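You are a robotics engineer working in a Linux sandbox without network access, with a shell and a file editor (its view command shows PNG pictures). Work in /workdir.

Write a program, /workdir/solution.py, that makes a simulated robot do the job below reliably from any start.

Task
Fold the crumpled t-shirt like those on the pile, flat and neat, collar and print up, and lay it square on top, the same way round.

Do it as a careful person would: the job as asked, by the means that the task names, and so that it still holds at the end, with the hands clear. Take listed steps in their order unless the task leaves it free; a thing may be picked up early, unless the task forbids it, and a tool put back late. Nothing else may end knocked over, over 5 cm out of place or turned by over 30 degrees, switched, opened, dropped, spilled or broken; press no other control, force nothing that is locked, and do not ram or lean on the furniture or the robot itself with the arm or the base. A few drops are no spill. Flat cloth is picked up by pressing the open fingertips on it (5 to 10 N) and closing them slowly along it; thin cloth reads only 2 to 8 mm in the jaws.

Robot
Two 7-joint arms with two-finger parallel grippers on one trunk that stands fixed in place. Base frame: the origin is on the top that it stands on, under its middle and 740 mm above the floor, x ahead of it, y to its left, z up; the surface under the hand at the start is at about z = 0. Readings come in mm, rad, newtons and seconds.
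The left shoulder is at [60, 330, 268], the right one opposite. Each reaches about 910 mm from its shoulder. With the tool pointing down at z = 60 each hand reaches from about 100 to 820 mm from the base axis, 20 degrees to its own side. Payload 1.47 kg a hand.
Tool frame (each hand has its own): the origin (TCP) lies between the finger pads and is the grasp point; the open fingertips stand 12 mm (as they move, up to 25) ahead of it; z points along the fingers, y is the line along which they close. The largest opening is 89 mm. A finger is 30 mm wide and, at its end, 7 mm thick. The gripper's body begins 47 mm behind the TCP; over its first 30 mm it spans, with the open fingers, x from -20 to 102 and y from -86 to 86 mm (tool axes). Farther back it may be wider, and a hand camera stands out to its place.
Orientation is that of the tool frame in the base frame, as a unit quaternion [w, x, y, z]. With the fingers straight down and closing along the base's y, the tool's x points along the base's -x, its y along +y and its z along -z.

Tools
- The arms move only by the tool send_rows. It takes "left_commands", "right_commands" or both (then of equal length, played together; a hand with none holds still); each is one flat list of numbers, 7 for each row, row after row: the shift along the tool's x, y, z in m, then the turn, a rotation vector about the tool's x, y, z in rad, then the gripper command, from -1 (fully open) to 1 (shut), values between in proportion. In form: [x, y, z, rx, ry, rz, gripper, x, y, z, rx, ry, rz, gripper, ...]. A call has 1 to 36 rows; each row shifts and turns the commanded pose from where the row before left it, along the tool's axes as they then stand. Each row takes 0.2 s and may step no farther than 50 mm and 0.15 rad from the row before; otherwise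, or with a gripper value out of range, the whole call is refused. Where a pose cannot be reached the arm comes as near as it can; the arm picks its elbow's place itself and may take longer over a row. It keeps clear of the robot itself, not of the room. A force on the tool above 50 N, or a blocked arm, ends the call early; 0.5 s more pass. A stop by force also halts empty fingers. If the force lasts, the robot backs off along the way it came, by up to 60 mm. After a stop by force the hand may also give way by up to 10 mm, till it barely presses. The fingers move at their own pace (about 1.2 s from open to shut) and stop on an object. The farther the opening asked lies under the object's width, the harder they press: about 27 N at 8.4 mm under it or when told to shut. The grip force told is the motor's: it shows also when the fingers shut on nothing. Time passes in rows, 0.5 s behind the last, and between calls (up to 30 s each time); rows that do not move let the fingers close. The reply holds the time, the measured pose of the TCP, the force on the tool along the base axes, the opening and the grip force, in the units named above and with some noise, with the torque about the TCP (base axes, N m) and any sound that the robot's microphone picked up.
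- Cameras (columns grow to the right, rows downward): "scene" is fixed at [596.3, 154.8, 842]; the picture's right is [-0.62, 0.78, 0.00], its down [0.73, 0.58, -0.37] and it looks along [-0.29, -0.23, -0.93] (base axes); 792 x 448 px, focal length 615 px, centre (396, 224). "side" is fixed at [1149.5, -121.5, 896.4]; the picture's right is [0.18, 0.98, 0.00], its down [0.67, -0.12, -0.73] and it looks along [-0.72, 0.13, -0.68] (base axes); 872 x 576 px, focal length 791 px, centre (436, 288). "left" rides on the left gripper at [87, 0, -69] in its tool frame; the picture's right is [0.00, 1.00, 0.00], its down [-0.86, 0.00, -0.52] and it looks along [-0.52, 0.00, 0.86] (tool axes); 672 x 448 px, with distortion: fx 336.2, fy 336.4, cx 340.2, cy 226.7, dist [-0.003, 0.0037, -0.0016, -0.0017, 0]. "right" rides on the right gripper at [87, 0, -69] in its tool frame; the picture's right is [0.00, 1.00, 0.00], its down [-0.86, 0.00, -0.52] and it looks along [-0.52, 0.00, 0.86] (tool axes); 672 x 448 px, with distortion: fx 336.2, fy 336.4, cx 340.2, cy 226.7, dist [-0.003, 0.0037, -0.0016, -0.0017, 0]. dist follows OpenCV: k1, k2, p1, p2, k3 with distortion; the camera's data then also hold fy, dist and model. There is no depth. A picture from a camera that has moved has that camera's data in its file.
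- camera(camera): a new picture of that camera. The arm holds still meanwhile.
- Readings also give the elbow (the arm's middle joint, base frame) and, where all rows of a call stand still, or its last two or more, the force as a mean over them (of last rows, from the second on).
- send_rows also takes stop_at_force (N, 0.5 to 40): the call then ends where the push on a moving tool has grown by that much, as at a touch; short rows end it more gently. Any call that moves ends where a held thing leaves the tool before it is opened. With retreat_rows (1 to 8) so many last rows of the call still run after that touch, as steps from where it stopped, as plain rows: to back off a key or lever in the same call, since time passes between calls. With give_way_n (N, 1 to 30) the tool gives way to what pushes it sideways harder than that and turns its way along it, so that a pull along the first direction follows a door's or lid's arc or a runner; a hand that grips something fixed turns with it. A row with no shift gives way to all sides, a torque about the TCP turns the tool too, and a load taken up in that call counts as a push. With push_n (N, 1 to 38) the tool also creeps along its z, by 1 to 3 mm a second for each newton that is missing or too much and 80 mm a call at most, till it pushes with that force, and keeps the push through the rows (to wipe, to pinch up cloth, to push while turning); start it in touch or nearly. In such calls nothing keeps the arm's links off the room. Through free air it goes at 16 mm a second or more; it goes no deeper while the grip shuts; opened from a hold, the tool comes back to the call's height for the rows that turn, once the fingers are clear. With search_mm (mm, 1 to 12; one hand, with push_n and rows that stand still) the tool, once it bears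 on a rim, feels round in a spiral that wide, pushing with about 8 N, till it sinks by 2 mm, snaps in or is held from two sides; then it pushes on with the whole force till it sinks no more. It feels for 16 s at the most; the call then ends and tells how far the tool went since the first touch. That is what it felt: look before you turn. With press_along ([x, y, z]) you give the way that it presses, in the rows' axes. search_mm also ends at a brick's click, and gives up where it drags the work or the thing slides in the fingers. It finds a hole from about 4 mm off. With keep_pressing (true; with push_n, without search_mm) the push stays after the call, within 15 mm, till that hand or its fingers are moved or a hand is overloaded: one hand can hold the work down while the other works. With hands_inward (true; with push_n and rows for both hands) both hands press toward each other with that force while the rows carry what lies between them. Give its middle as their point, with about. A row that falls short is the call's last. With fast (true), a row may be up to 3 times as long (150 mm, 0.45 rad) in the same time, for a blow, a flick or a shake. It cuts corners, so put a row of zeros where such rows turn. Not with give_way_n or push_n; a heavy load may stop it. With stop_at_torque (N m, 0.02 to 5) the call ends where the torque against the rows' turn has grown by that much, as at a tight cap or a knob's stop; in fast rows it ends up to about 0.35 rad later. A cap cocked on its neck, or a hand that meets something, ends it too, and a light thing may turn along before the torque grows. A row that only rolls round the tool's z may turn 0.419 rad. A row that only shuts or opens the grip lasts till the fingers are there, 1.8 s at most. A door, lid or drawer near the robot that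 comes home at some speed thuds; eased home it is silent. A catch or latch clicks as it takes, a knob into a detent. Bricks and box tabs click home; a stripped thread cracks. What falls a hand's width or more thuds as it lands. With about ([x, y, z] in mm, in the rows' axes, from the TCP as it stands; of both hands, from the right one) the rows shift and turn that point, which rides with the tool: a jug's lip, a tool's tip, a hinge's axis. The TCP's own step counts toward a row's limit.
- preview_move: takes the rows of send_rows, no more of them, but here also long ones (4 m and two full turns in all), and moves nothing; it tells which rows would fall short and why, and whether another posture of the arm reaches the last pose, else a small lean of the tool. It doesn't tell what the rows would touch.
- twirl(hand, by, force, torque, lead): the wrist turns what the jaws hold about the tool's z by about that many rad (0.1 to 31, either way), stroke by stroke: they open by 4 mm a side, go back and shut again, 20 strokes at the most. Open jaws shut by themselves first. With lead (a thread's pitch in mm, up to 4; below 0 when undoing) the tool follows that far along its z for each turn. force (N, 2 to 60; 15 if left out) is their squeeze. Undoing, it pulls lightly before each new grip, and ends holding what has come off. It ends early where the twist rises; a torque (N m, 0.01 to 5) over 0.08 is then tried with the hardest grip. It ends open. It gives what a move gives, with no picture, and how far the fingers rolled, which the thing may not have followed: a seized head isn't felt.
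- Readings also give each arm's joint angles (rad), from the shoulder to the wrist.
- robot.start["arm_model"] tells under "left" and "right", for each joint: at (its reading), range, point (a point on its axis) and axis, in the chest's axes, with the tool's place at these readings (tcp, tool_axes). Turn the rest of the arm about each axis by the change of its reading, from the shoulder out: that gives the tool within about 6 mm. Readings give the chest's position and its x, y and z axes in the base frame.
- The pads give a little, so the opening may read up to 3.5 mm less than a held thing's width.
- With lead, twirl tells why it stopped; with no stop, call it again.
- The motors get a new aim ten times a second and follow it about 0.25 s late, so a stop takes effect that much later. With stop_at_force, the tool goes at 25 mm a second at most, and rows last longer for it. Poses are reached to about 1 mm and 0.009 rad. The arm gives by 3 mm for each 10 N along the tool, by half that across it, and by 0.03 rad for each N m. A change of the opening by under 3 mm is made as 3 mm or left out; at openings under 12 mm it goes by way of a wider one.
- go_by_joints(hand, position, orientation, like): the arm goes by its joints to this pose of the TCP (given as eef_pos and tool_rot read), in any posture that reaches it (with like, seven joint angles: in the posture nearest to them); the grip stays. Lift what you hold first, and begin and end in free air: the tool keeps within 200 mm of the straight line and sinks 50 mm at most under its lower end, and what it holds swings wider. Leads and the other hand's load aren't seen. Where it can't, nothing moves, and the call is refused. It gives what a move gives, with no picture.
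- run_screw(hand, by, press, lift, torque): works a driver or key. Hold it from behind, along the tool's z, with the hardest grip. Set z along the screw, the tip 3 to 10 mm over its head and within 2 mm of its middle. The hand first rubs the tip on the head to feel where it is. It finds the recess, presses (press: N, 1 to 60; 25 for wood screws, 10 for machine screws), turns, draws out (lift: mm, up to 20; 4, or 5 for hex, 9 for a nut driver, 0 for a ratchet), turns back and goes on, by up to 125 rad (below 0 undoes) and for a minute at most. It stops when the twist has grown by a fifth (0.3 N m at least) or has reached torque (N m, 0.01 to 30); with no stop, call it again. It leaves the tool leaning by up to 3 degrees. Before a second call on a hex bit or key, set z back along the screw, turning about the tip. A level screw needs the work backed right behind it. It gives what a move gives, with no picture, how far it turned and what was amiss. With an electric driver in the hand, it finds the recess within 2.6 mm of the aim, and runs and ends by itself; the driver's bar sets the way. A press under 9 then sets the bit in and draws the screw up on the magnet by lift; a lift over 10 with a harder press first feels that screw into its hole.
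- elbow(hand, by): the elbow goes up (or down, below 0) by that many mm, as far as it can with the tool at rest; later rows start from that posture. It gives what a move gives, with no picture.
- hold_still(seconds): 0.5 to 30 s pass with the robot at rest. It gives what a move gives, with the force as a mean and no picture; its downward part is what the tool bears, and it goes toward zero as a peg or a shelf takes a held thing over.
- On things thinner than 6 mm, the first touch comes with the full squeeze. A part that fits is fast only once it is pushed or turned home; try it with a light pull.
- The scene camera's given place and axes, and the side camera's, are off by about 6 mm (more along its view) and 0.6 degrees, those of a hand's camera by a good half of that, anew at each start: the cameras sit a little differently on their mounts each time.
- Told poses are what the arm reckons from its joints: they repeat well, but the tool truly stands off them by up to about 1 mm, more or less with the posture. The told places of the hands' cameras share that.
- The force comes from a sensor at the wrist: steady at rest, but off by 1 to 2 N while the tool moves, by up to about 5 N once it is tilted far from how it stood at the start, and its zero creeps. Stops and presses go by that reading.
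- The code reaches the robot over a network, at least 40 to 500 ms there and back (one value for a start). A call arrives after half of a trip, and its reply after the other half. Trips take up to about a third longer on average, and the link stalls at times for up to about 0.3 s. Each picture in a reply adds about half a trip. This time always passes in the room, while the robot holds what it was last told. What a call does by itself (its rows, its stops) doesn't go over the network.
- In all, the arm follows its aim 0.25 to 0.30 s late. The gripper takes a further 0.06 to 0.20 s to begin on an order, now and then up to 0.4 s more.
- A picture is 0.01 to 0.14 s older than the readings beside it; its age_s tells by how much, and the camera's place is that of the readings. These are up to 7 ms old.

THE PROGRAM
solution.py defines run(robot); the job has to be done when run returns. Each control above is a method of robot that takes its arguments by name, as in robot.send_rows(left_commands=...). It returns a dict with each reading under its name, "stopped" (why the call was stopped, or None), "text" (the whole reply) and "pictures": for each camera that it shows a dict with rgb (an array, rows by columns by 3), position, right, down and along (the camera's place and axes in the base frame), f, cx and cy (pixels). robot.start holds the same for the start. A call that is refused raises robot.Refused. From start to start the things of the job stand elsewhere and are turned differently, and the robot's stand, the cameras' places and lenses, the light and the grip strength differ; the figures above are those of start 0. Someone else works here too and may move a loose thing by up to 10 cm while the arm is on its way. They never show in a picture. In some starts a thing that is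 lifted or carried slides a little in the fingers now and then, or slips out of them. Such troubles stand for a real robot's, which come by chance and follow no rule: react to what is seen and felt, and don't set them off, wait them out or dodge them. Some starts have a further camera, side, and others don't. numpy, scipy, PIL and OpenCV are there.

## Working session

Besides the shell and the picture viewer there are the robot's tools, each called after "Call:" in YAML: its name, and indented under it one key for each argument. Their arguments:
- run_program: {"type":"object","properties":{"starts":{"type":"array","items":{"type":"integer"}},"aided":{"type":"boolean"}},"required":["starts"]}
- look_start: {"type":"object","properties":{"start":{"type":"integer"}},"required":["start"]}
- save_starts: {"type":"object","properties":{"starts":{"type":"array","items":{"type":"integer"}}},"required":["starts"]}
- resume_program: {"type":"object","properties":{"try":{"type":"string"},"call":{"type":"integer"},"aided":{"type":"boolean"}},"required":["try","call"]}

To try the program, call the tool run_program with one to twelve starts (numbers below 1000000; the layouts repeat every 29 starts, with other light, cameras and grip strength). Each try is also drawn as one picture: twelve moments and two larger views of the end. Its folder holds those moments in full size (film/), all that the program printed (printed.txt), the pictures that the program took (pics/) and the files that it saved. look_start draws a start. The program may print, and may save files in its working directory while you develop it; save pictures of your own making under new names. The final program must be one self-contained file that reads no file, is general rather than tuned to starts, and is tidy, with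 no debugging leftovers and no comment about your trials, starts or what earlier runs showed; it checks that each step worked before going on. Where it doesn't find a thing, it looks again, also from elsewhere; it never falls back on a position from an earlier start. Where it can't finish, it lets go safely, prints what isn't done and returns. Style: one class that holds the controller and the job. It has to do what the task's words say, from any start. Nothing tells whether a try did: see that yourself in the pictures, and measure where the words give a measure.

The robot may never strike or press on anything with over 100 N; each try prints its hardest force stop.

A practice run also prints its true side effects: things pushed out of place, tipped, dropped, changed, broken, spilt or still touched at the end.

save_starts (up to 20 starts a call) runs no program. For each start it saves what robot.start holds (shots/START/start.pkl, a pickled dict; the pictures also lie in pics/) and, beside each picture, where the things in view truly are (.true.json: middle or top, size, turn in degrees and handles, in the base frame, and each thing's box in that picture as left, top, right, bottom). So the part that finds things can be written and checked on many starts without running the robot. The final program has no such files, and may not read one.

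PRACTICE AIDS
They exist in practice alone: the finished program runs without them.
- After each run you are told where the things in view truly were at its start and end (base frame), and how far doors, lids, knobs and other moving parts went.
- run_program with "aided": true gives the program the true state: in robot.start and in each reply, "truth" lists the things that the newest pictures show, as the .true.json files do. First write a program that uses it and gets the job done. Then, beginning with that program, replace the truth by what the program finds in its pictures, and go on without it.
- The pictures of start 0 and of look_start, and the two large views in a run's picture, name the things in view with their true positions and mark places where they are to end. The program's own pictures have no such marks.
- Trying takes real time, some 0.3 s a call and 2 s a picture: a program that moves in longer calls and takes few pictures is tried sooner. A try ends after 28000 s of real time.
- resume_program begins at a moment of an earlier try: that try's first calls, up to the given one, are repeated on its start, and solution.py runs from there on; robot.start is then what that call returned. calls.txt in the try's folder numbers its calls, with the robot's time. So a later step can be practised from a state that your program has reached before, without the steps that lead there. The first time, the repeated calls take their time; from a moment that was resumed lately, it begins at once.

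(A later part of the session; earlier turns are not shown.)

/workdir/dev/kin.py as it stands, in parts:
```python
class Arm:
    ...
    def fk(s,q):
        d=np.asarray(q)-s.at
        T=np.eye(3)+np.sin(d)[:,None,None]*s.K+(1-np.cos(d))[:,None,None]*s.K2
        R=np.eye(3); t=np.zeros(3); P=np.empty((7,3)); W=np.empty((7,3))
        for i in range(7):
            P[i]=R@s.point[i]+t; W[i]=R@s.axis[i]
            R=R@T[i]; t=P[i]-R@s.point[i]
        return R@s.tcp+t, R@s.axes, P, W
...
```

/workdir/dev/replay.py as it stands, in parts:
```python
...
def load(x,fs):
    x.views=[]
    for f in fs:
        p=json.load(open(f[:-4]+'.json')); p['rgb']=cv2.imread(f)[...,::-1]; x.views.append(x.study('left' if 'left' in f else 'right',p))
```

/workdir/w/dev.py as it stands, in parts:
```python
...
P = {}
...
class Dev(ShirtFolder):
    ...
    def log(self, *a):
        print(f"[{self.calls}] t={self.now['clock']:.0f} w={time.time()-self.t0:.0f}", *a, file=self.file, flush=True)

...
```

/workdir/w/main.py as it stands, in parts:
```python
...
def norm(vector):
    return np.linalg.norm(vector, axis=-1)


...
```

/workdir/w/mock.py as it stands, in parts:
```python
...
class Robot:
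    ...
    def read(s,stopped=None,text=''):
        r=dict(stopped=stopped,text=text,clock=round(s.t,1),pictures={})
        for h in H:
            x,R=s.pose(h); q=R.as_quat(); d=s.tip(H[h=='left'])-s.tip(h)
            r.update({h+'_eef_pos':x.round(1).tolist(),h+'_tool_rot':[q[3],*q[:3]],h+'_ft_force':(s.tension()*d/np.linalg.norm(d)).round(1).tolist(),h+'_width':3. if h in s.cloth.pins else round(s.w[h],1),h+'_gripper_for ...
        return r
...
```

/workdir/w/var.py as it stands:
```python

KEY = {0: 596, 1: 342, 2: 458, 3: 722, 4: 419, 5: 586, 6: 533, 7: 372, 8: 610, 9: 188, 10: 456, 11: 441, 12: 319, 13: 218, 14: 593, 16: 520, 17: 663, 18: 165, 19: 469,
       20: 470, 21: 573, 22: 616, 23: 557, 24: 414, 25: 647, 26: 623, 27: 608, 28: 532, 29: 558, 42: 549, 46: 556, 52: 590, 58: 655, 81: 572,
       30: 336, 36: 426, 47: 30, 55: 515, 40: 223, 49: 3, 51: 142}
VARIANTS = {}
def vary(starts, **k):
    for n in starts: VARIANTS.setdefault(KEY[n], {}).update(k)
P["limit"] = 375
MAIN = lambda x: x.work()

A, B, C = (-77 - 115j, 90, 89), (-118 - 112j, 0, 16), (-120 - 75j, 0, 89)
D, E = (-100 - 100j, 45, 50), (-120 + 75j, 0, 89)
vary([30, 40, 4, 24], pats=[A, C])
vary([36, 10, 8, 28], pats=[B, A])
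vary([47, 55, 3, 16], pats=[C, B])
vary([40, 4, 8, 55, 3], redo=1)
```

```bash
cd /workdir; cat dev/kin.py | cut -c1-220; cat > /tmp/el.py <<'P'
import glob,re,json,sys,pickle,numpy as np
exec(open('/workdir/dev/kin.py').read())
st=pickle.load(open('/workdir/shots/0/start.pkl','rb')); A={h[0]:Arm(st,h) for h in ('left','right')}
res=[]
for f in sorted(sum((glob.glob(f'runs/{b}_*/log.txt') for b in sys.argv[1:]),[])):
    stage=''; best={}
    for l in open(f):
        if '=====' in l: stage=l.split()[-1]
        for h,s,q in re.findall(r'\|(\w) (\[.*?\]) w=.*?q=(\[.*?\])',l):
            q=np.array(json.loads(q)); x,X,P,W=A[h].fk(q); P=np.array(P)
            e,w=P[3],P[5]; seg=e+(w-e)*np.linspace(0,1,11)[:,None]; d=np.linalg.norm(seg[:,:2],axis=1); k=d.argmin()
            if d[k]<best.get((stage,h),[175])[0]: best[stage,h]=(round(d[k]),k,l.split()[0],s,np.round(e).tolist(),np.round(w).tolist(),q.tolist())
    res+=[(v[0],f[5:-8],k,*v[1:]) for k,v in best.items()]
for r in sorted(res)[:45]: print(*r)
P
python3 /tmp/el.py 023 022
```

```text
class Arm:
    def __init__(s, start, hand):
        m=start['arm_model'][hand]; s.hand=hand
        A=np.array(start['chest axes'],float).T; c=np.array(start['chest position'],float)
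        s.at=np.array(m['at']); s.lo,s.hi=np.array(m['range']).T
        s.point=np.array(m['point'])@A.T+c; s.axis=np.array(m['axis'])@A.T
        s.axis/=np.linalg.norm(s.axis,axis=1)[:,None]
        s.tcp=A@np.array(m['tcp'])+c; s.axes=A@np.array(m['tool_axes']).T
        s.K=np.array([[[0,-a[2],a[1]],[a[2],0,-a[0]],[-a[1],a[0],0]] for a in s.axis]); s.K2=s.K@s.K
        s.shoulder=s.point[0]
    def fk(s,q):
        d=np.asarray(q)-s.at
        T=np.eye(3)+np.sin(d)[:,None,None]*s.K+(1-np.cos(d))[:,None,None]*s.K2
        R=np.eye(3); t=np.zeros(3); P=np.empty((7,3)); W=np.empty((7,3))
        for i in range(7):
            P[i]=R@s.point[i]+t; W[i]=R@s.axis[i]
            R=R@T[i]; t=P[i]-R@s.point[i]
        return R@s.tcp+t, R@s.axes, P, W
    def ik(s,p,R,q,iters=40,margin=0.08):
        M=R.as_matrix(); q=np.array(q,float)
        for _ in range(iters):
            x,X,P,W=s.fk(q)
            e=np.r_[(p-x)/300,cv2.Rodrigues(M@X.T)[0].ravel()]
            if np.abs(e).max()<2e-3: return q,0.0
            J=np.vstack([np.cross(W,x-P).T/300,W.T])
            for k in range(2):
                dq=J.T@np.linalg.solve(J@J.T+0.003*np.eye(6),e)
                hit=((q>=s.hi-margin)&(dq>0))|((q<=s.lo+margin)&(dq<0))
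                if not hit.any(): break
                J[:,hit]=0
            q=np.clip(q+dq*min(1,0.5/np.abs(dq).max()),s.lo+margin,s.hi-margin)
        return q,float(np.linalg.norm(e))
    def seed(s,p):
        az=np.arctan2(p[1]-s.shoulder[1],p[0]-s.shoulder[0])*s.axis[0][2]
        return np.array([az,0,0,1.5,0,1.2,0.0])
33 023_start30 ('tuck', 'r') 8 [129] [139, 61, 22, 16, 0, 0] [-148.0, -211.0, 445.0] [64.0, 22.0, 291.0] [-0.3, -0.9, 1.7, 2.4, 1.2, 1.0, 0.3]
50 023_start30 ('lay_out', 'r') 10 [98] [252, 2, 371, 33, 45, -6] [-99.0, -374.0, 516.0] [19.0, -46.0, 554.0] [0.5, -0.7, 0.8, 2.2, -0.3, 1.2, 0.7]
51 023_start10 ('take_tip', 'r') 1 [111] [355, 158, 5, -26, 0, 0] [6.0, -60.0, 382.0] [268.0, 144.0, 267.0] [-1.2, -1.1, 2.0, 1.7, 1.1, 1.1, 0.9]
61 023_start47 ('take_lowest', 'r') 3 [105] [257, 144, 4, 24, 0, 0] [-25.0, -113.0, 453.0] [187.0, 105.0, 279.0] [-1.0, -0.8, 2.1, 2.0, 0.9, 0.9, 0.2]
67 022_start36 ('take_below', 'r') 3 [66] [281, 113, 5, -10, 0, 0] [-31.0, -100.0, 433.0] [223.0, 68.0, 258.0] [-1.0, -0.9, 2.0, 2.1, 1.0, 0.9, 0.6]
68 022_start51 ('take_below', 'l') 2 [88] [324, -130, 4, 7, 0, 0] [-8.0, 92.0, 433.0] [248.0, -107.0, 296.0] [-1.1, -0.9, 2.0, 1.9, 1.0, 1.0, 0.5]
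71 022_start40 ('lay_out', 'r') 10 [52] [262, -33, 373, 31, 44, -8] [-145.0, -376.0, 479.0] [15.0, -69.0, 540.0] [0.4, -0.9, 0.8, 2.3, -0.2, 1.2, 0.5]
71 022_start49 ('lay_out', 'r') 10 [63] [249, -49, 374, 12, 45, -8] [-145.0, -376.0, 479.0] [15.0, -69.0, 540.0] [0.4, -0.9, 0.8, 2.3, -0.1, 1.2, 0.8]
71 022_start51 ('lay_out', 'r') 10 [112] [262, -15, 372, 31, 44, -9] [-127.0, -349.0, 498.0] [49.0, -52.0, 563.0] [0.3, -0.8, 0.8, 2.2, -0.2, 1.2, 0.6]
71 023_start40 ('lay_out', 'r') 10 [55] [263, -31, 374, 32, 45, -8] [-125.0, -367.0, 498.0] [39.0, -59.0, 533.0] [0.4, -0.8, 0.8, 2.3, -0.2, 1.2, 0.5]
74 022_start36 ('recover', 'r') 2 [115] [362, 23, 5, -11, 0, 0] [-34.0, -90.0, 416.0] [272.0, 15.0, 280.0] [-1.0, -1.0, 1.8, 2.2, 1.2, 1.1, 0.3]
82 022_start30 ('take_below', 'r') 0 [136] [356, 201, 5, -4, 0, 0] [53.0, -62.0, 397.0] [276.0, 160.0, 240.0] [-1.4, -1.0, 2.3, 1.6, 0.8, 1.0, 0.7]
87 022_start35 ('lay_out', 'r') 10 [52] [255, -38, 374, 26, 44, -8] [-116.0, -388.0, 501.0] [40.0, -77.0, 551.0] [0.5, -0.8, 0.7, 2.3, -0.3, 1.3, 0.7]
88 023_start40 ('tuck', 'r') 8 [94] [173, -4, 6, 11, 0, 0] [-175.0, -203.0, 400.0] [110.0, -36.0, 278.0] [-0.3, -1.1, 1.6, 2.6, 1.3, 1.1, 0.2]
89 023_start55 ('lay_out', 'l') 10 [51] [253, 66, 371, -24, 44, 9] [-168.0, 361.0, 457.0] [36.0, 81.0, 518.0] [0.3, -1.0, 0.8, 2.4, -0.0, 1.2, 0.5]
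89 023_start55 ('recover', 'l') 10 [55] [253, 65, 373, -24, 44, 9] [-168.0, 361.0, 457.0] [36.0, 81.0, 518.0] [0.3, -1.0, 0.8, 2.4, -0.0, 1.2, 0.5]
91 022_start40 ('tuck', 'r') 8 [91] [175, 4, 7, 11, 0, 0] [-161.0, -207.0, 425.0] [111.0, -37.0, 282.0] [-0.3, -1.0, 1.6, 2.6, 1.3, 1.1, 0.2]
91 023_start24 ('lay_out', 'l') 10 [138] [240, 88, 373, -27, 44, 11] [-202.0, 345.0, 408.0] [11.0, 90.0, 523.0] [0.2, -1.2, 0.8, 2.4, 0.1, 1.3, 0.2]
91 023_start24 ('recover', 'l') 10 [142] [240, 88, 373, -27, 43, 11] [-202.0, 345.0, 408.0] [11.0, 90.0, 523.0] [0.2, -1.2, 0.8, 2.4, 0.1, 1.3, 0.2]
91 023_start36 ('lay_out', 'r') 10 [63] [270, -8, 372, 36, 45, -5] [-95.0, -376.0, 518.0] [64.0, -64.0, 539.0] [0.5, -0.7, 0.7, 2.3, -0.3, 1.2, 0.6]
92 022_start55 ('lay_out', 'l') 10 [75] [255, 58, 373, -24, 44, 9] [-136.0, 398.0, 482.0] [15.0, 91.0, 560.0] [0.5, -0.9, 0.7, 2.3, -0.3, 1.3, 0.7]
95 023_start10 ('take_lowest', 'r') 5 [99] [226, 85, 4, 93, 0, 0] [-21.0, -155.0, 495.0] [167.0, 34.0, 267.0] [-0.9, -0.6, 2.1, 2.3, 0.8, 0.7, -1.0]
96 022_start13 ('lay_out', 'l') 10 [66] [257, 58, 373, -10, 44, 9] [-142.0, 378.0, 482.0] [39.0, 87.0, 560.0] [0.4, -0.9, 0.7, 2.3, -0.2, 1.2, 0.9]
96 022_start13 ('recover', 'l') 10 [70] [257, 59, 372, -10, 44, 10] [-142.0, 378.0, 482.0] [39.0, 87.0, 560.0] [0.4, -0.9, 0.7, 2.3, -0.2, 1.3, 0.9]
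96 022_start13 ('take_below', 'r') 2 [120] [322, -237, 5, -102, -2, -10] [-69.0, -83.0, 373.0] [259.0, -149.0, 267.0] [-0.9, -1.2, 1.6, 2.7, 1.3, 1.2, 1.4]
96 023_start10 ('lay_out', 'r') 10 [63] [255, -49, 371, 19, 45, -8] [-141.0, -379.0, 482.0] [39.0, -88.0, 560.0] [0.4, -0.9, 0.7, 2.3, -0.2, 1.2, 0.8]
97 023_start28 ('take_tip', 'l') 1 [74] [351, -138, 15, 1, 0, 0] [39.0, 95.0, 450.0] [274.0, -118.0, 300.0] [-1.3, -0.8, 2.2, 1.8, 0.8, 0.9, 0.5]
99 022_start49 ('tuck', 'r') 8 [95] [165, 41, 6, 13, 0, 0] [4.0, -223.0, 540.0] [105.0, -7.0, 283.0] [-0.7, -0.3, 2.1, 2.5, 0.5, 0.5, 0.7]
102 023_start30 ('recover', 'r') 9 [133] [156, -4, 200, 16, 0, 0] [-152.0, -286.0, 472.0] [102.0, -43.0, 470.0] [0.0, -0.9, 1.0, 2.4, 0.8, 1.4, 0.3]
105 022_start13 ('halve', 'r') 2 [134] [309, -218, 18, -90, 0, -10] [-98.0, -92.0, 350.0] [245.0, -135.0, 291.0] [-0.8, -1.3, 1.5, 2.7, 1.3, 1.3, 1.2]
106 023_start40 ('take_back', 'r') 0 [147] [368, 238, 47, 145, 0, 0] [84.0, -64.0, 400.0] [330.0, 170.0, 313.0] [-1.5, -1.0, 2.2, 1.4, 0.8, 1.2, -1.9]
108 022_start48 ('tuck', 'r') 9 [94] [167, 11, 6, 13, 0, 0] [-6.0, -237.0, 543.0] [104.0, -35.0, 278.0] [-0.5, -0.3, 1.9, 2.6, 0.6, 0.5, 0.6]
109 022_start51 ('recover', 'r') 10 [44] [251, -70, 370, 27, 44, -9] [-141.0, -379.0, 482.0] [57.0, -93.0, 530.0] [0.4, -0.9, 0.7, 2.4, -0.2, 1.3, 0.6]
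111 022_start47 ('take_lowest', 'l') 5 [74] [238, -87, 17, -94, 0, 0] [5.0, 166.0, 510.0] [172.0, -33.0, 274.0] [-1.0, -0.5, 2.2, 2.3, 0.6, 0.7, -0.9]
114 022_start48 ('lay_out', 'r') 10 [62] [235, -95, 372, 4, 44, -11] [-177.0, -394.0, 437.0] [7.0, -114.0, 543.0] [0.4, -1.1, 0.7, 2.4, -0.1, 1.3, 0.8]
114 023_start47 ('lay_out', 'r') 10 [60] [264, -96, 372, 30, 44, -8] [-182.0, -370.0, 437.0] [29.0, -110.0, 543.0] [0.3, -1.1, 0.7, 2.4, 0.0, 1.2, 0.2]
114 023_start47 ('recover', 'r') 10 [64] [265, -96, 372, 30, 44, -8] [-182.0, -370.0, 437.0] [29.0, -110.0, 543.0] [0.3, -1.1, 0.7, 2.4, 0.0, 1.2, 0.2]
115 023_start24 ('take_hem', 'l') 6 [46] [220, 118, 5, 98, -1, 10] [-180.0, 171.0, 345.0] [148.0, 75.0, 265.0] [-0.4, -1.3, 1.6, 2.7, 1.3, 1.4, 1.8]
116 022_start49 ('recover', 'r') 0 [138] [328, 298, 62, 141, 0, 0] [104.0, -53.0, 367.0] [294.0, 232.0, 291.0] [-1.6, -1.1, 2.4, 1.1, 0.7, 1.3, -1.6]
116 022_start49 ('take_back', 'r') 0 [131] [319, 306, 62, 141, 0, 0] [104.0, -53.0, 367.0] [279.0, 248.0, 318.0] [-1.6, -1.1, 2.4, 1.0, 0.7, 1.3, -1.6]
116 023_start28 ('lay_out', 'l') 10 [132] [240, 118, 375, -30, 44, 11] [-224.0, 324.0, 357.0] [-9.0, 116.0, 541.0] [0.1, -1.4, 0.7, 2.4, 0.2, 1.4, -0.0]
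116 023_start28 ('recover', 'l') 10 [136] [239, 117, 374, -30, 44, 11] [-224.0, 324.0, 357.0] [-9.0, 116.0, 541.0] [0.1, -1.4, 0.7, 2.4, 0.2, 1.4, 0.0]
117 022_start43 ('halve', 'l') 10 [68] [124, 7, 100, -80, 0, 0] [-28.0, 344.0, 552.0] [88.0, 77.0, 356.0] [0.6, -0.4, 0.8, 2.7, 0.4, 0.8, -0.3]
119 023_start28 ('take_hem', 'l') 5 [126] [257, 108, 3, 97, 0, 0] [-155.0, 153.0, 373.0] [173.0, 85.0, 267.0] [-0.5, -1.2, 1.6, 2.7, 1.4, 1.2, 1.6]
121 022_start56 ('halve', 'l') 10 [68] [147, 7, 103, -84, 6, 0] [-13.0, 363.0, 555.0] [89.0, 82.0, 370.0] [0.8, -0.4, 0.6, 2.7, 0.2, 0.8, -0.2]
```

```bash
cd /workdir/w; wc -l main.py dev.py var.py; sed -n 1,330p main.py
```

```text
 1168 main.py
  182 dev.py
   16 var.py
 1366 total
"""Fold the crumpled t-shirt and lay it on the pile.

The shirt is opened by its lowest tips, laid out by its hem and halved. Then it is hung from one crease and laid on the
pile with both sides turned under. Each of these is a pinch, a taut hang and a drape. A pile that one hand can't reach
across is slid toward that hand for the last step, and slid back afterwards.

Places in the plane are complex numbers x + iy in mm. A frame is (origin, unit direction); a shirt's frame starts on
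the orange line of its print and points to the collar. A hand's state is [x, y, z, heading, lean x, lean y]: where
its fingertips are, and how it is rolled and tilted, in degrees.
"""
import cv2
import numpy as np
from scipy import ndimage
from scipy.spatial.transform import Rotation

HANDS = ("left", "right")
UP = np.array([0.0, 0.0, 1.0])
TIP = 24.0              # fingertips ahead of the TCP
OPEN = 89.0             # widest opening
PATIENCE = 800.0        # seconds after which the shirt is not opened any more
OPENING_TIME = 130.0    # seconds that it takes at least to open it
ATTEMPTS = 10
TROUBLE = (RuntimeError, ValueError, IndexError, ArithmeticError)

# The shirt in its own frame.
COLLAR, SHOULDER, FOLD, HEM = 225.0, 187.0, -135.0, -460.0
NECK, SIDE, SLEEVE = 75.0, 230.0, 365.0
CREASE = 139.0          # from the middle to where a side is turned under

# From one sleeve, the near corner of the hem is between the first two of these distances away, the other sleeve between
# the last two, and the far corner of the hem beyond them all.
SPANS = 420.0, 560.0, 675.0

# The pile in the frame of its top shirt.
PILE_MIDDLE, PILE_LENGTH, PILE_WIDTH, PILE_TOP = 40.0, 360.0, 280.0, 40.0
ROOM = 1110.0           # the least sum of the distances from the robot to the table's edge and to the pile

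# Folding it onto the pile.
CENTRE = 11.0           # the drape is aimed this far aside, since the cloth falls short of the hands
BEYOND = 12.0           # how far the hands go past the far crease
REACH = 908.0           # of the fingertips from the shoulder, with the hand leaning


def unit(angle):
    return np.exp(1j * np.radians(angle))


def azimuth(place):
    return np.degrees(np.angle(place))


def wrap(angle):
    return (angle + 180.0) % 360.0 - 180.0


def norm(vector):
    return np.linalg.norm(vector, axis=-1)


def flat(point):
    point = np.asarray(point, float)
    return point[..., 0] + 1j * point[..., 1]


def solid(place, z):
    return np.stack(np.broadcast_arrays(np.real(place), np.imag(place), z), -1)


def stance(place, z, heading, lean=0j):
    return np.stack(np.broadcast_arrays(np.real(place), np.imag(place), z, heading, np.real(lean), np.imag(lean)), -1)


def patch(x0, x1, y0, y1, step):
    """A grid of places."""
    return np.arange(x0, x1 + 1e-6, step)[:, None] + 1j * np.arange(y0, y1 + 1e-6, step)


def world(frame, local):
    return frame[0] + frame[1] * local


def local(frame, place):
    return (place - frame[0]) / frame[1]


def excess(amount):
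    """A cost that is nil below zero and grows ever faster above."""
    return np.maximum(amount, 0) ** 2 / 40


def other(hand):
    return HANDS[hand == "left"]


class ShirtFolder:
    """The controller and the job. A step that doesn't work raises RuntimeError."""

    def __init__(self, robot):
        self.robot = robot
        self.now = robot.start
        self.grip = dict.fromkeys(HANDS, OPEN)
        chest = np.array(robot.start["chest axes"], float).T
        models = robot.start["arm_model"]
        self.shoulder = {h: chest @ models[h]["point"][0] + robot.start["chest position"] for h in HANDS}
        self.sense = {h: np.sign(models[h]["axis"][0][2]) for h in HANDS}
        self.white, self.views = {}, []
        self.pile = None        # frame of the pile's top shirt
        self.home = None        # frame from which the pile was slid away, as long as it isn't back
        self.leeway = 0.0       # how far the pile has to give way while the shirt is opened
        self.brink = None       # frame on the table's far edge, pointing outward
        self.middle = 380 + 0j  # the middle of the free part of the table
        self.shirt = None       # frame in which the shirt was last laid
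        self.stacked = False    # whether the shirt has been brought over the pile

    def call(self, name, **arguments):
        try:
            reply = getattr(self.robot, name)(**arguments)
        except self.robot.Refused as refusal:
            raise RuntimeError(f"{name} was refused: {refusal}") from None
        if "left_eef_pos" in reply:
            self.now = reply
        return reply

    # ------------------------------------------------------------------ the arms' geometry

    def axes(self, hand):
        w, x, y, z = self.now[hand + "_tool_rot"]
        return Rotation.from_quat([x, y, z, w])

    def tip(self, hand):
        return np.array(self.now[hand + "_eef_pos"], float) + self.axes(hand).apply(TIP * UP)

    def width(self, hand):
        return self.now[hand + "_width"]

    def holds(self, hand):
        return self.grip[hand] == 0 and self.width(hand) > 0.8

    def bearing(self, hand, place):
        return azimuth(place - flat(self.shoulder[hand]))

    def state(self, hand):
        axes, tip = self.axes(hand), self.tip(hand)
        z = axes.apply(UP)
        lean = unit(azimuth(flat(z))) * np.degrees(np.arccos(np.clip(-z[2], -1, 1)))
        heading = azimuth(flat((self.tilt(lean).inv() * axes).apply([1, 0, 0])))
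        bearing = self.bearing(hand, flat(tip))
        return stance(flat(tip), tip[2], bearing + wrap(heading - bearing), lean)

    @staticmethod
    def tilt(lean):
        return Rotation.from_rotvec(solid(-1j * lean, 0), degrees=True)

    def poses(self, states):
        """The TCP's positions and rotations."""
        roll = Rotation.from_euler("zx", np.c_[-states[:, 3], np.full(len(states), 180)], degrees=True)
        axes = self.tilt(flat(states[:, 4:])) * roll
        return states[:, :3] - axes.apply(TIP * UP), axes

    def wrist(self, hand, states):
        """Where the wrist joint and the flange are."""
        lean = flat(states[..., 4:]) * np.pi / 180
        z = solid(lean * np.sinc(abs(lean) / np.pi), -np.cos(abs(lean)))
        flange = states[..., :3] - (247 + TIP) * z
        offset = np.cross(z, solid(unit(self.bearing(hand, flat(states[..., :3] - 100 * z)) + 90), 0))
        return flange - 76 * offset / np.maximum(norm(offset), 1e-6)[..., None], flange

    def strain(self, hand, states):
        """By how many mm the wrist is outside the shell in which the arm moves freely."""
        d = self.wrist(hand, states)[0] - self.shoulder[hand]
        return (np.maximum(norm(d) - 622, 0) + np.maximum(205 - norm(d), 0)
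                + np.maximum(np.minimum(150 - abs(flat(d)), 260 - d[..., 2]), 0))

    def reachable(self, hand, states):
        """The states with as much lean added, away from the shoulder or toward it, as the reach asks."""
        states = np.array(states, float, ndmin=2)
        extra = np.arange(-35.0, 120.0)
        options = states[:, None] + stance(0j, 0, 0, extra * unit(self.bearing(hand, flat(states)))[:, None])
        return options[np.arange(len(states)), np.argmin(self.strain(hand, options) + 0.25 * abs(extra), 1)]

    def body(self, hand, states, elbow=None):
        """Centres and radii of spheres that cover the arm; the last four are the gripper."""
        tcp, axes = self.poses(states)
        wrist, flange = self.wrist(hand, states)
        shoulder = np.broadcast_to(self.shoulder[hand], wrist.shape)
        if elbow is None:
            d = wrist - shoulder
            reach = np.minimum(norm(d), 648)
            bend = np.arccos(np.clip((298 ** 2 + reach ** 2 - 351 ** 2) / (2 * 298 * reach), -1, 1))
            pitch = np.arctan2(d[:, 2], abs(flat(d))) + bend
            elbow = shoulder + 298 * solid(unit(azimuth(flat(d))) * np.cos(pitch), np.sin(pitch))
        links = ((shoulder * [1, 1, 0.1], shoulder, 4, 66), (shoulder, elbow, 5, 68), (elbow, wrist, 6, 58),
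                 (flange, flange + (tcp - flange) * 0.62, 4, 46))
        spheres = [(a + (b - a) * t, radius) for a, b, count, radius in links for t in np.linspace(0, 1, count)]
        spheres += [(tcp + axes.apply(point), 31) for point in ((0, 45, -55), (0, -45, -55), (76, 0, -70), (0, 0, 0))]
        return np.stack([centre for centre, _ in spheres], 1), np.array([radius for _, radius in spheres])

    def gap(self, left, right):
        """The gap between the arms for each pair of states."""
        (a, ra), (b, rb) = self.body("left", left), self.body("right", right)
        return (norm(a[:, :, None] - b[:, None]) - ra[:, None] - rb).min((1, 2))

    def clearance(self, left, right):
        """The gap between the arms, or between one of them and the mast, whichever is less."""
        gap = self.gap(left, right)
        for centres, radii in (self.body("left", left), self.body("right", right)):
            gap = np.minimum(gap, (abs(flat(centres)) - radii - np.where(centres[..., 2] < 130, 35, 0)).min(1))
        return gap

    def depth(self, states, opening):
        """How far the lowest part of a tilted gripper lies under the middle of its fingertips."""
        parts = [(x, y * side, z) for side in (1, -1) for x, y, z in (
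            (15, opening / 2 + 7, 0), (-15, opening / 2 + 7, 0), (102, 25, -71), (-20, 50 + 0.4 * opening, -71),
            (20, 50 + 0.4 * opening, -71), (-46, 0, -150))]
        return -(self.poses(states)[1].as_matrix()[:, 2] @ np.transpose(parts)).min(1)

    # ------------------------------------------------------------------ motion

    def tracks(self, paths, step):
        """Cut the hands' paths through their way points into rows that they run together."""
        last = {h: self.state(h) for h in paths}
        tracks = {h: [] for h in paths}
        for k in range(max(map(len, paths.values()))):
            dense, effort = {}, 1e-6
            for h, path in paths.items():
                goal = np.array(path[min(k, len(path) - 1)], float)
                bearing = self.bearing(h, flat(goal))
                goal[3] = bearing + wrap(goal[3] - bearing)
                dense[h] = self.reachable(h, np.linspace(last[h], goal, 41))
                dense[h][0] = tracks[h][-1][-1] if k else last[h]
                last[h] = goal
                tcp, axes = self.poses(dense[h])
                turns = (axes[:-1].inv() * axes[1:]).magnitude()
                effort = np.maximum(effort, np.maximum(norm(np.diff(tcp, axis=0)) / step, turns / 0.14))
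            effort = np.r_[0, np.cumsum(effort)]
            marks = np.linspace(0, effort[-1], int(np.ceil(effort[-1])) + 1)[1:]
            for h in paths:
                tracks[h].append(np.stack([np.interp(marks, effort, column) for column in dense[h].T], 1))
        return {h: np.vstack(parts) for h, parts in tracks.items()}

    def rows(self, hand, track):
        here, turned, rows = np.array(self.now[hand + "_eef_pos"], float), self.axes(hand), []
        tcp, axes = self.poses(track)
        for k in range(len(track)):
            shift, turn = turned.inv().apply(tcp[k] - here), (turned.inv() * axes[k]).as_rotvec()
            shift, turn = shift * min(1, 49.8 / (norm(shift) + 1e-9)), turn * min(1, 0.149 / (norm(turn) + 1e-9))
            rows += [*shift / 1000, *turn, 1 - 2 * self.grip[hand] / OPEN]
            here, turned = here + turned.apply(shift), turned * Rotation.from_rotvec(turn)
        return [float(value) for value in rows]

    def move(self, paths, step=47.0, rest=0, slack=15.0, **options):
        """Run the hands through their way points, skipping rows that fall short; they must end within slack mm."""
        tracks = {h: np.vstack([t] + [t[-1]] * rest) for h, t in self.tracks(paths, step).items()}
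        gaps = self.gap(*np.broadcast_arrays(*(tracks.get(h, self.state(h)[None]) for h in HANDS)))
        if gaps.min() < min(gaps[0], 0) - 15:
            raise RuntimeError("the arms would meet")
        for _ in range(10):
            part = {h: track[:35] for h, track in tracks.items()}
            reply = self.call("send_rows", **{h + "_commands": self.rows(h, t) for h, t in part.items()}, **options)
            for h in HANDS:
                if self.grip[h] == 0 and not self.holds(h):
                    self.grip[h] = 60
                    raise RuntimeError(f"the cloth left the {h} hand")
            if reply["stopped"]:
                if "stop_at_force" in options:
                    return
                raise RuntimeError("a move was stopped: " + reply["stopped"])
            misses = np.max([norm((t - self.state(h)) * [1, 1, 1, 2, 2, 2]) for h, t in part.items()], 0)
            done = len(misses) if misses[-1] < 10 else np.argmin(misses) + 2
            if done >= len(next(iter(tracks.values()))):
                break
            tracks = {h: track[done:] for h, track in tracks.items()}
        if max(norm(self.tip(h) - track[-1, :3]) for h, track in tracks.items()) > slack:
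            raise RuntimeError("a hand fell short of its goal")

    def routes(self, hand, start, goal):
        """Ways from one state to another in three legs: straight, early, late, and round, back or over something."""
        goal = goal + stance(0j, 0, self.bearing(hand, flat(goal)) + wrap(goal[3] - self.bearing(hand, flat(goal))) - goal[3])
        rise, back = stance(0j, goal[2] - start[2], 0), stance(-130 * unit(self.bearing(hand, flat(start))), 0, 0)
        aside, above = stance(150j if hand == "left" else -150j, 0, 0), stance(0j, 170, 0)
        vias = [np.linspace(start, goal, 4)[1:3], (goal, goal), (start, start), (start + rise, goal), (start, goal - rise)]
        vias += [pair for shift in (aside, back, aside + back, above) for pair in ((start + shift, goal + shift), (start + shift, start + shift + rise))]
        return np.array([[start, *pair, goal] for pair in vias])

    def detour(self, starts, goals):
        """Way points for hands that go to these goals: the shortest on which the arms keep clear of each other."""
        routes, states, costs = {}, {}, {}
        for h in HANDS:
            routes[h] = self.routes(h, starts[h], goals[h]) if h in goals else np.tile(starts[h], (1, 4, 1))
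            states[h] = np.linspace(routes[h][:, :-1], routes[h][:, 1:], 6, axis=2).reshape(-1, 6)
            states[h] = self.reachable(h, states[h]).reshape(len(routes[h]), -1, 6)
            cramped = self.strain(h, states[h]) + np.maximum(170 - abs(flat(states[h])), 0)
            costs[h] = 0.02 * norm(np.diff(routes[h][..., :3], axis=1)).sum(1) + cramped.max(1) + np.arange(len(cramped))
        i, j = np.indices((len(costs["left"]), len(costs["right"]))).reshape(2, -1)
        left, right = states["left"][i], states["right"][j]
        gap = self.gap(left.reshape(-1, 6), right.reshape(-1, 6)).reshape(len(i), -1)
        span = norm(left[..., :3] - right[..., :3]) * all(map(self.holds, HANDS))
        crush = np.maximum(min(35, gap[0, 0], gap[0, -1]) - gap.min(1), 0)
        k = np.argmin(costs["left"][i] + costs["right"][j] + 2 * crush + np.maximum(span.max(1) - max(*span[0, [0, -1]], 350), 0))
        return {h: list(routes[h][index[k], 1 if k else 3:]) for h, index in zip(HANDS, (i, j)) if h in goals}

    def travel(self, paths, **options):
        """Move through free air, with detours between the way points where the arms are in each other's way."""
        last, ways = {h: self.state(h) for h in HANDS}, {h: [] for h in paths}
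        for goals in zip(*paths.values()):
            for h, points in self.detour(last, dict(zip(paths, goals))).items():
                ways[h] += points
                last[h] = points[-1]
        self.move(ways, **options)

    def fingers(self, hands, openings, **options):
        """Set the fingers to one opening after the other, with the hands at rest."""
        rows = [float(value) for opening in openings for value in (0, 0, 0, 0, 0, 0, 1 - 2 * opening / OPEN)]
        self.grip.update(dict.fromkeys(hands, openings[-1]))
        self.call("send_rows", **{h + "_commands": rows for h in hands}, **options)

    def unwind(self, hand):
        """Go by the joints to a lookout in front of the shoulder, with the elbow up and the wrist unwound."""
        goal = self.upright(hand, flat(self.shoulder[hand]) + 345 * unit(-17 if hand == "left" else 17), 520, 36)
        tcp, axes = self.poses(goal[None])
        like = np.array([np.radians(goal[3]) * self.sense[hand], 0, 0, 1.7, 0, 1, 0])
        self.call("go_by_joints", hand=hand, position=tcp[0].tolist(),
                  orientation=np.roll(axes.as_quat()[0], 1).tolist(), like=like.tolist())

    def wound(self, hand):
        joints = self.now[hand + "_joint angles"]
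        return abs(joints[2]) > 1.1 or abs(joints[4]) > 1.5

    def upright(self, hand, place, z, lean=0.0):
        """The state with the wrist unwound and the fingers tilted away from the shoulder."""
```

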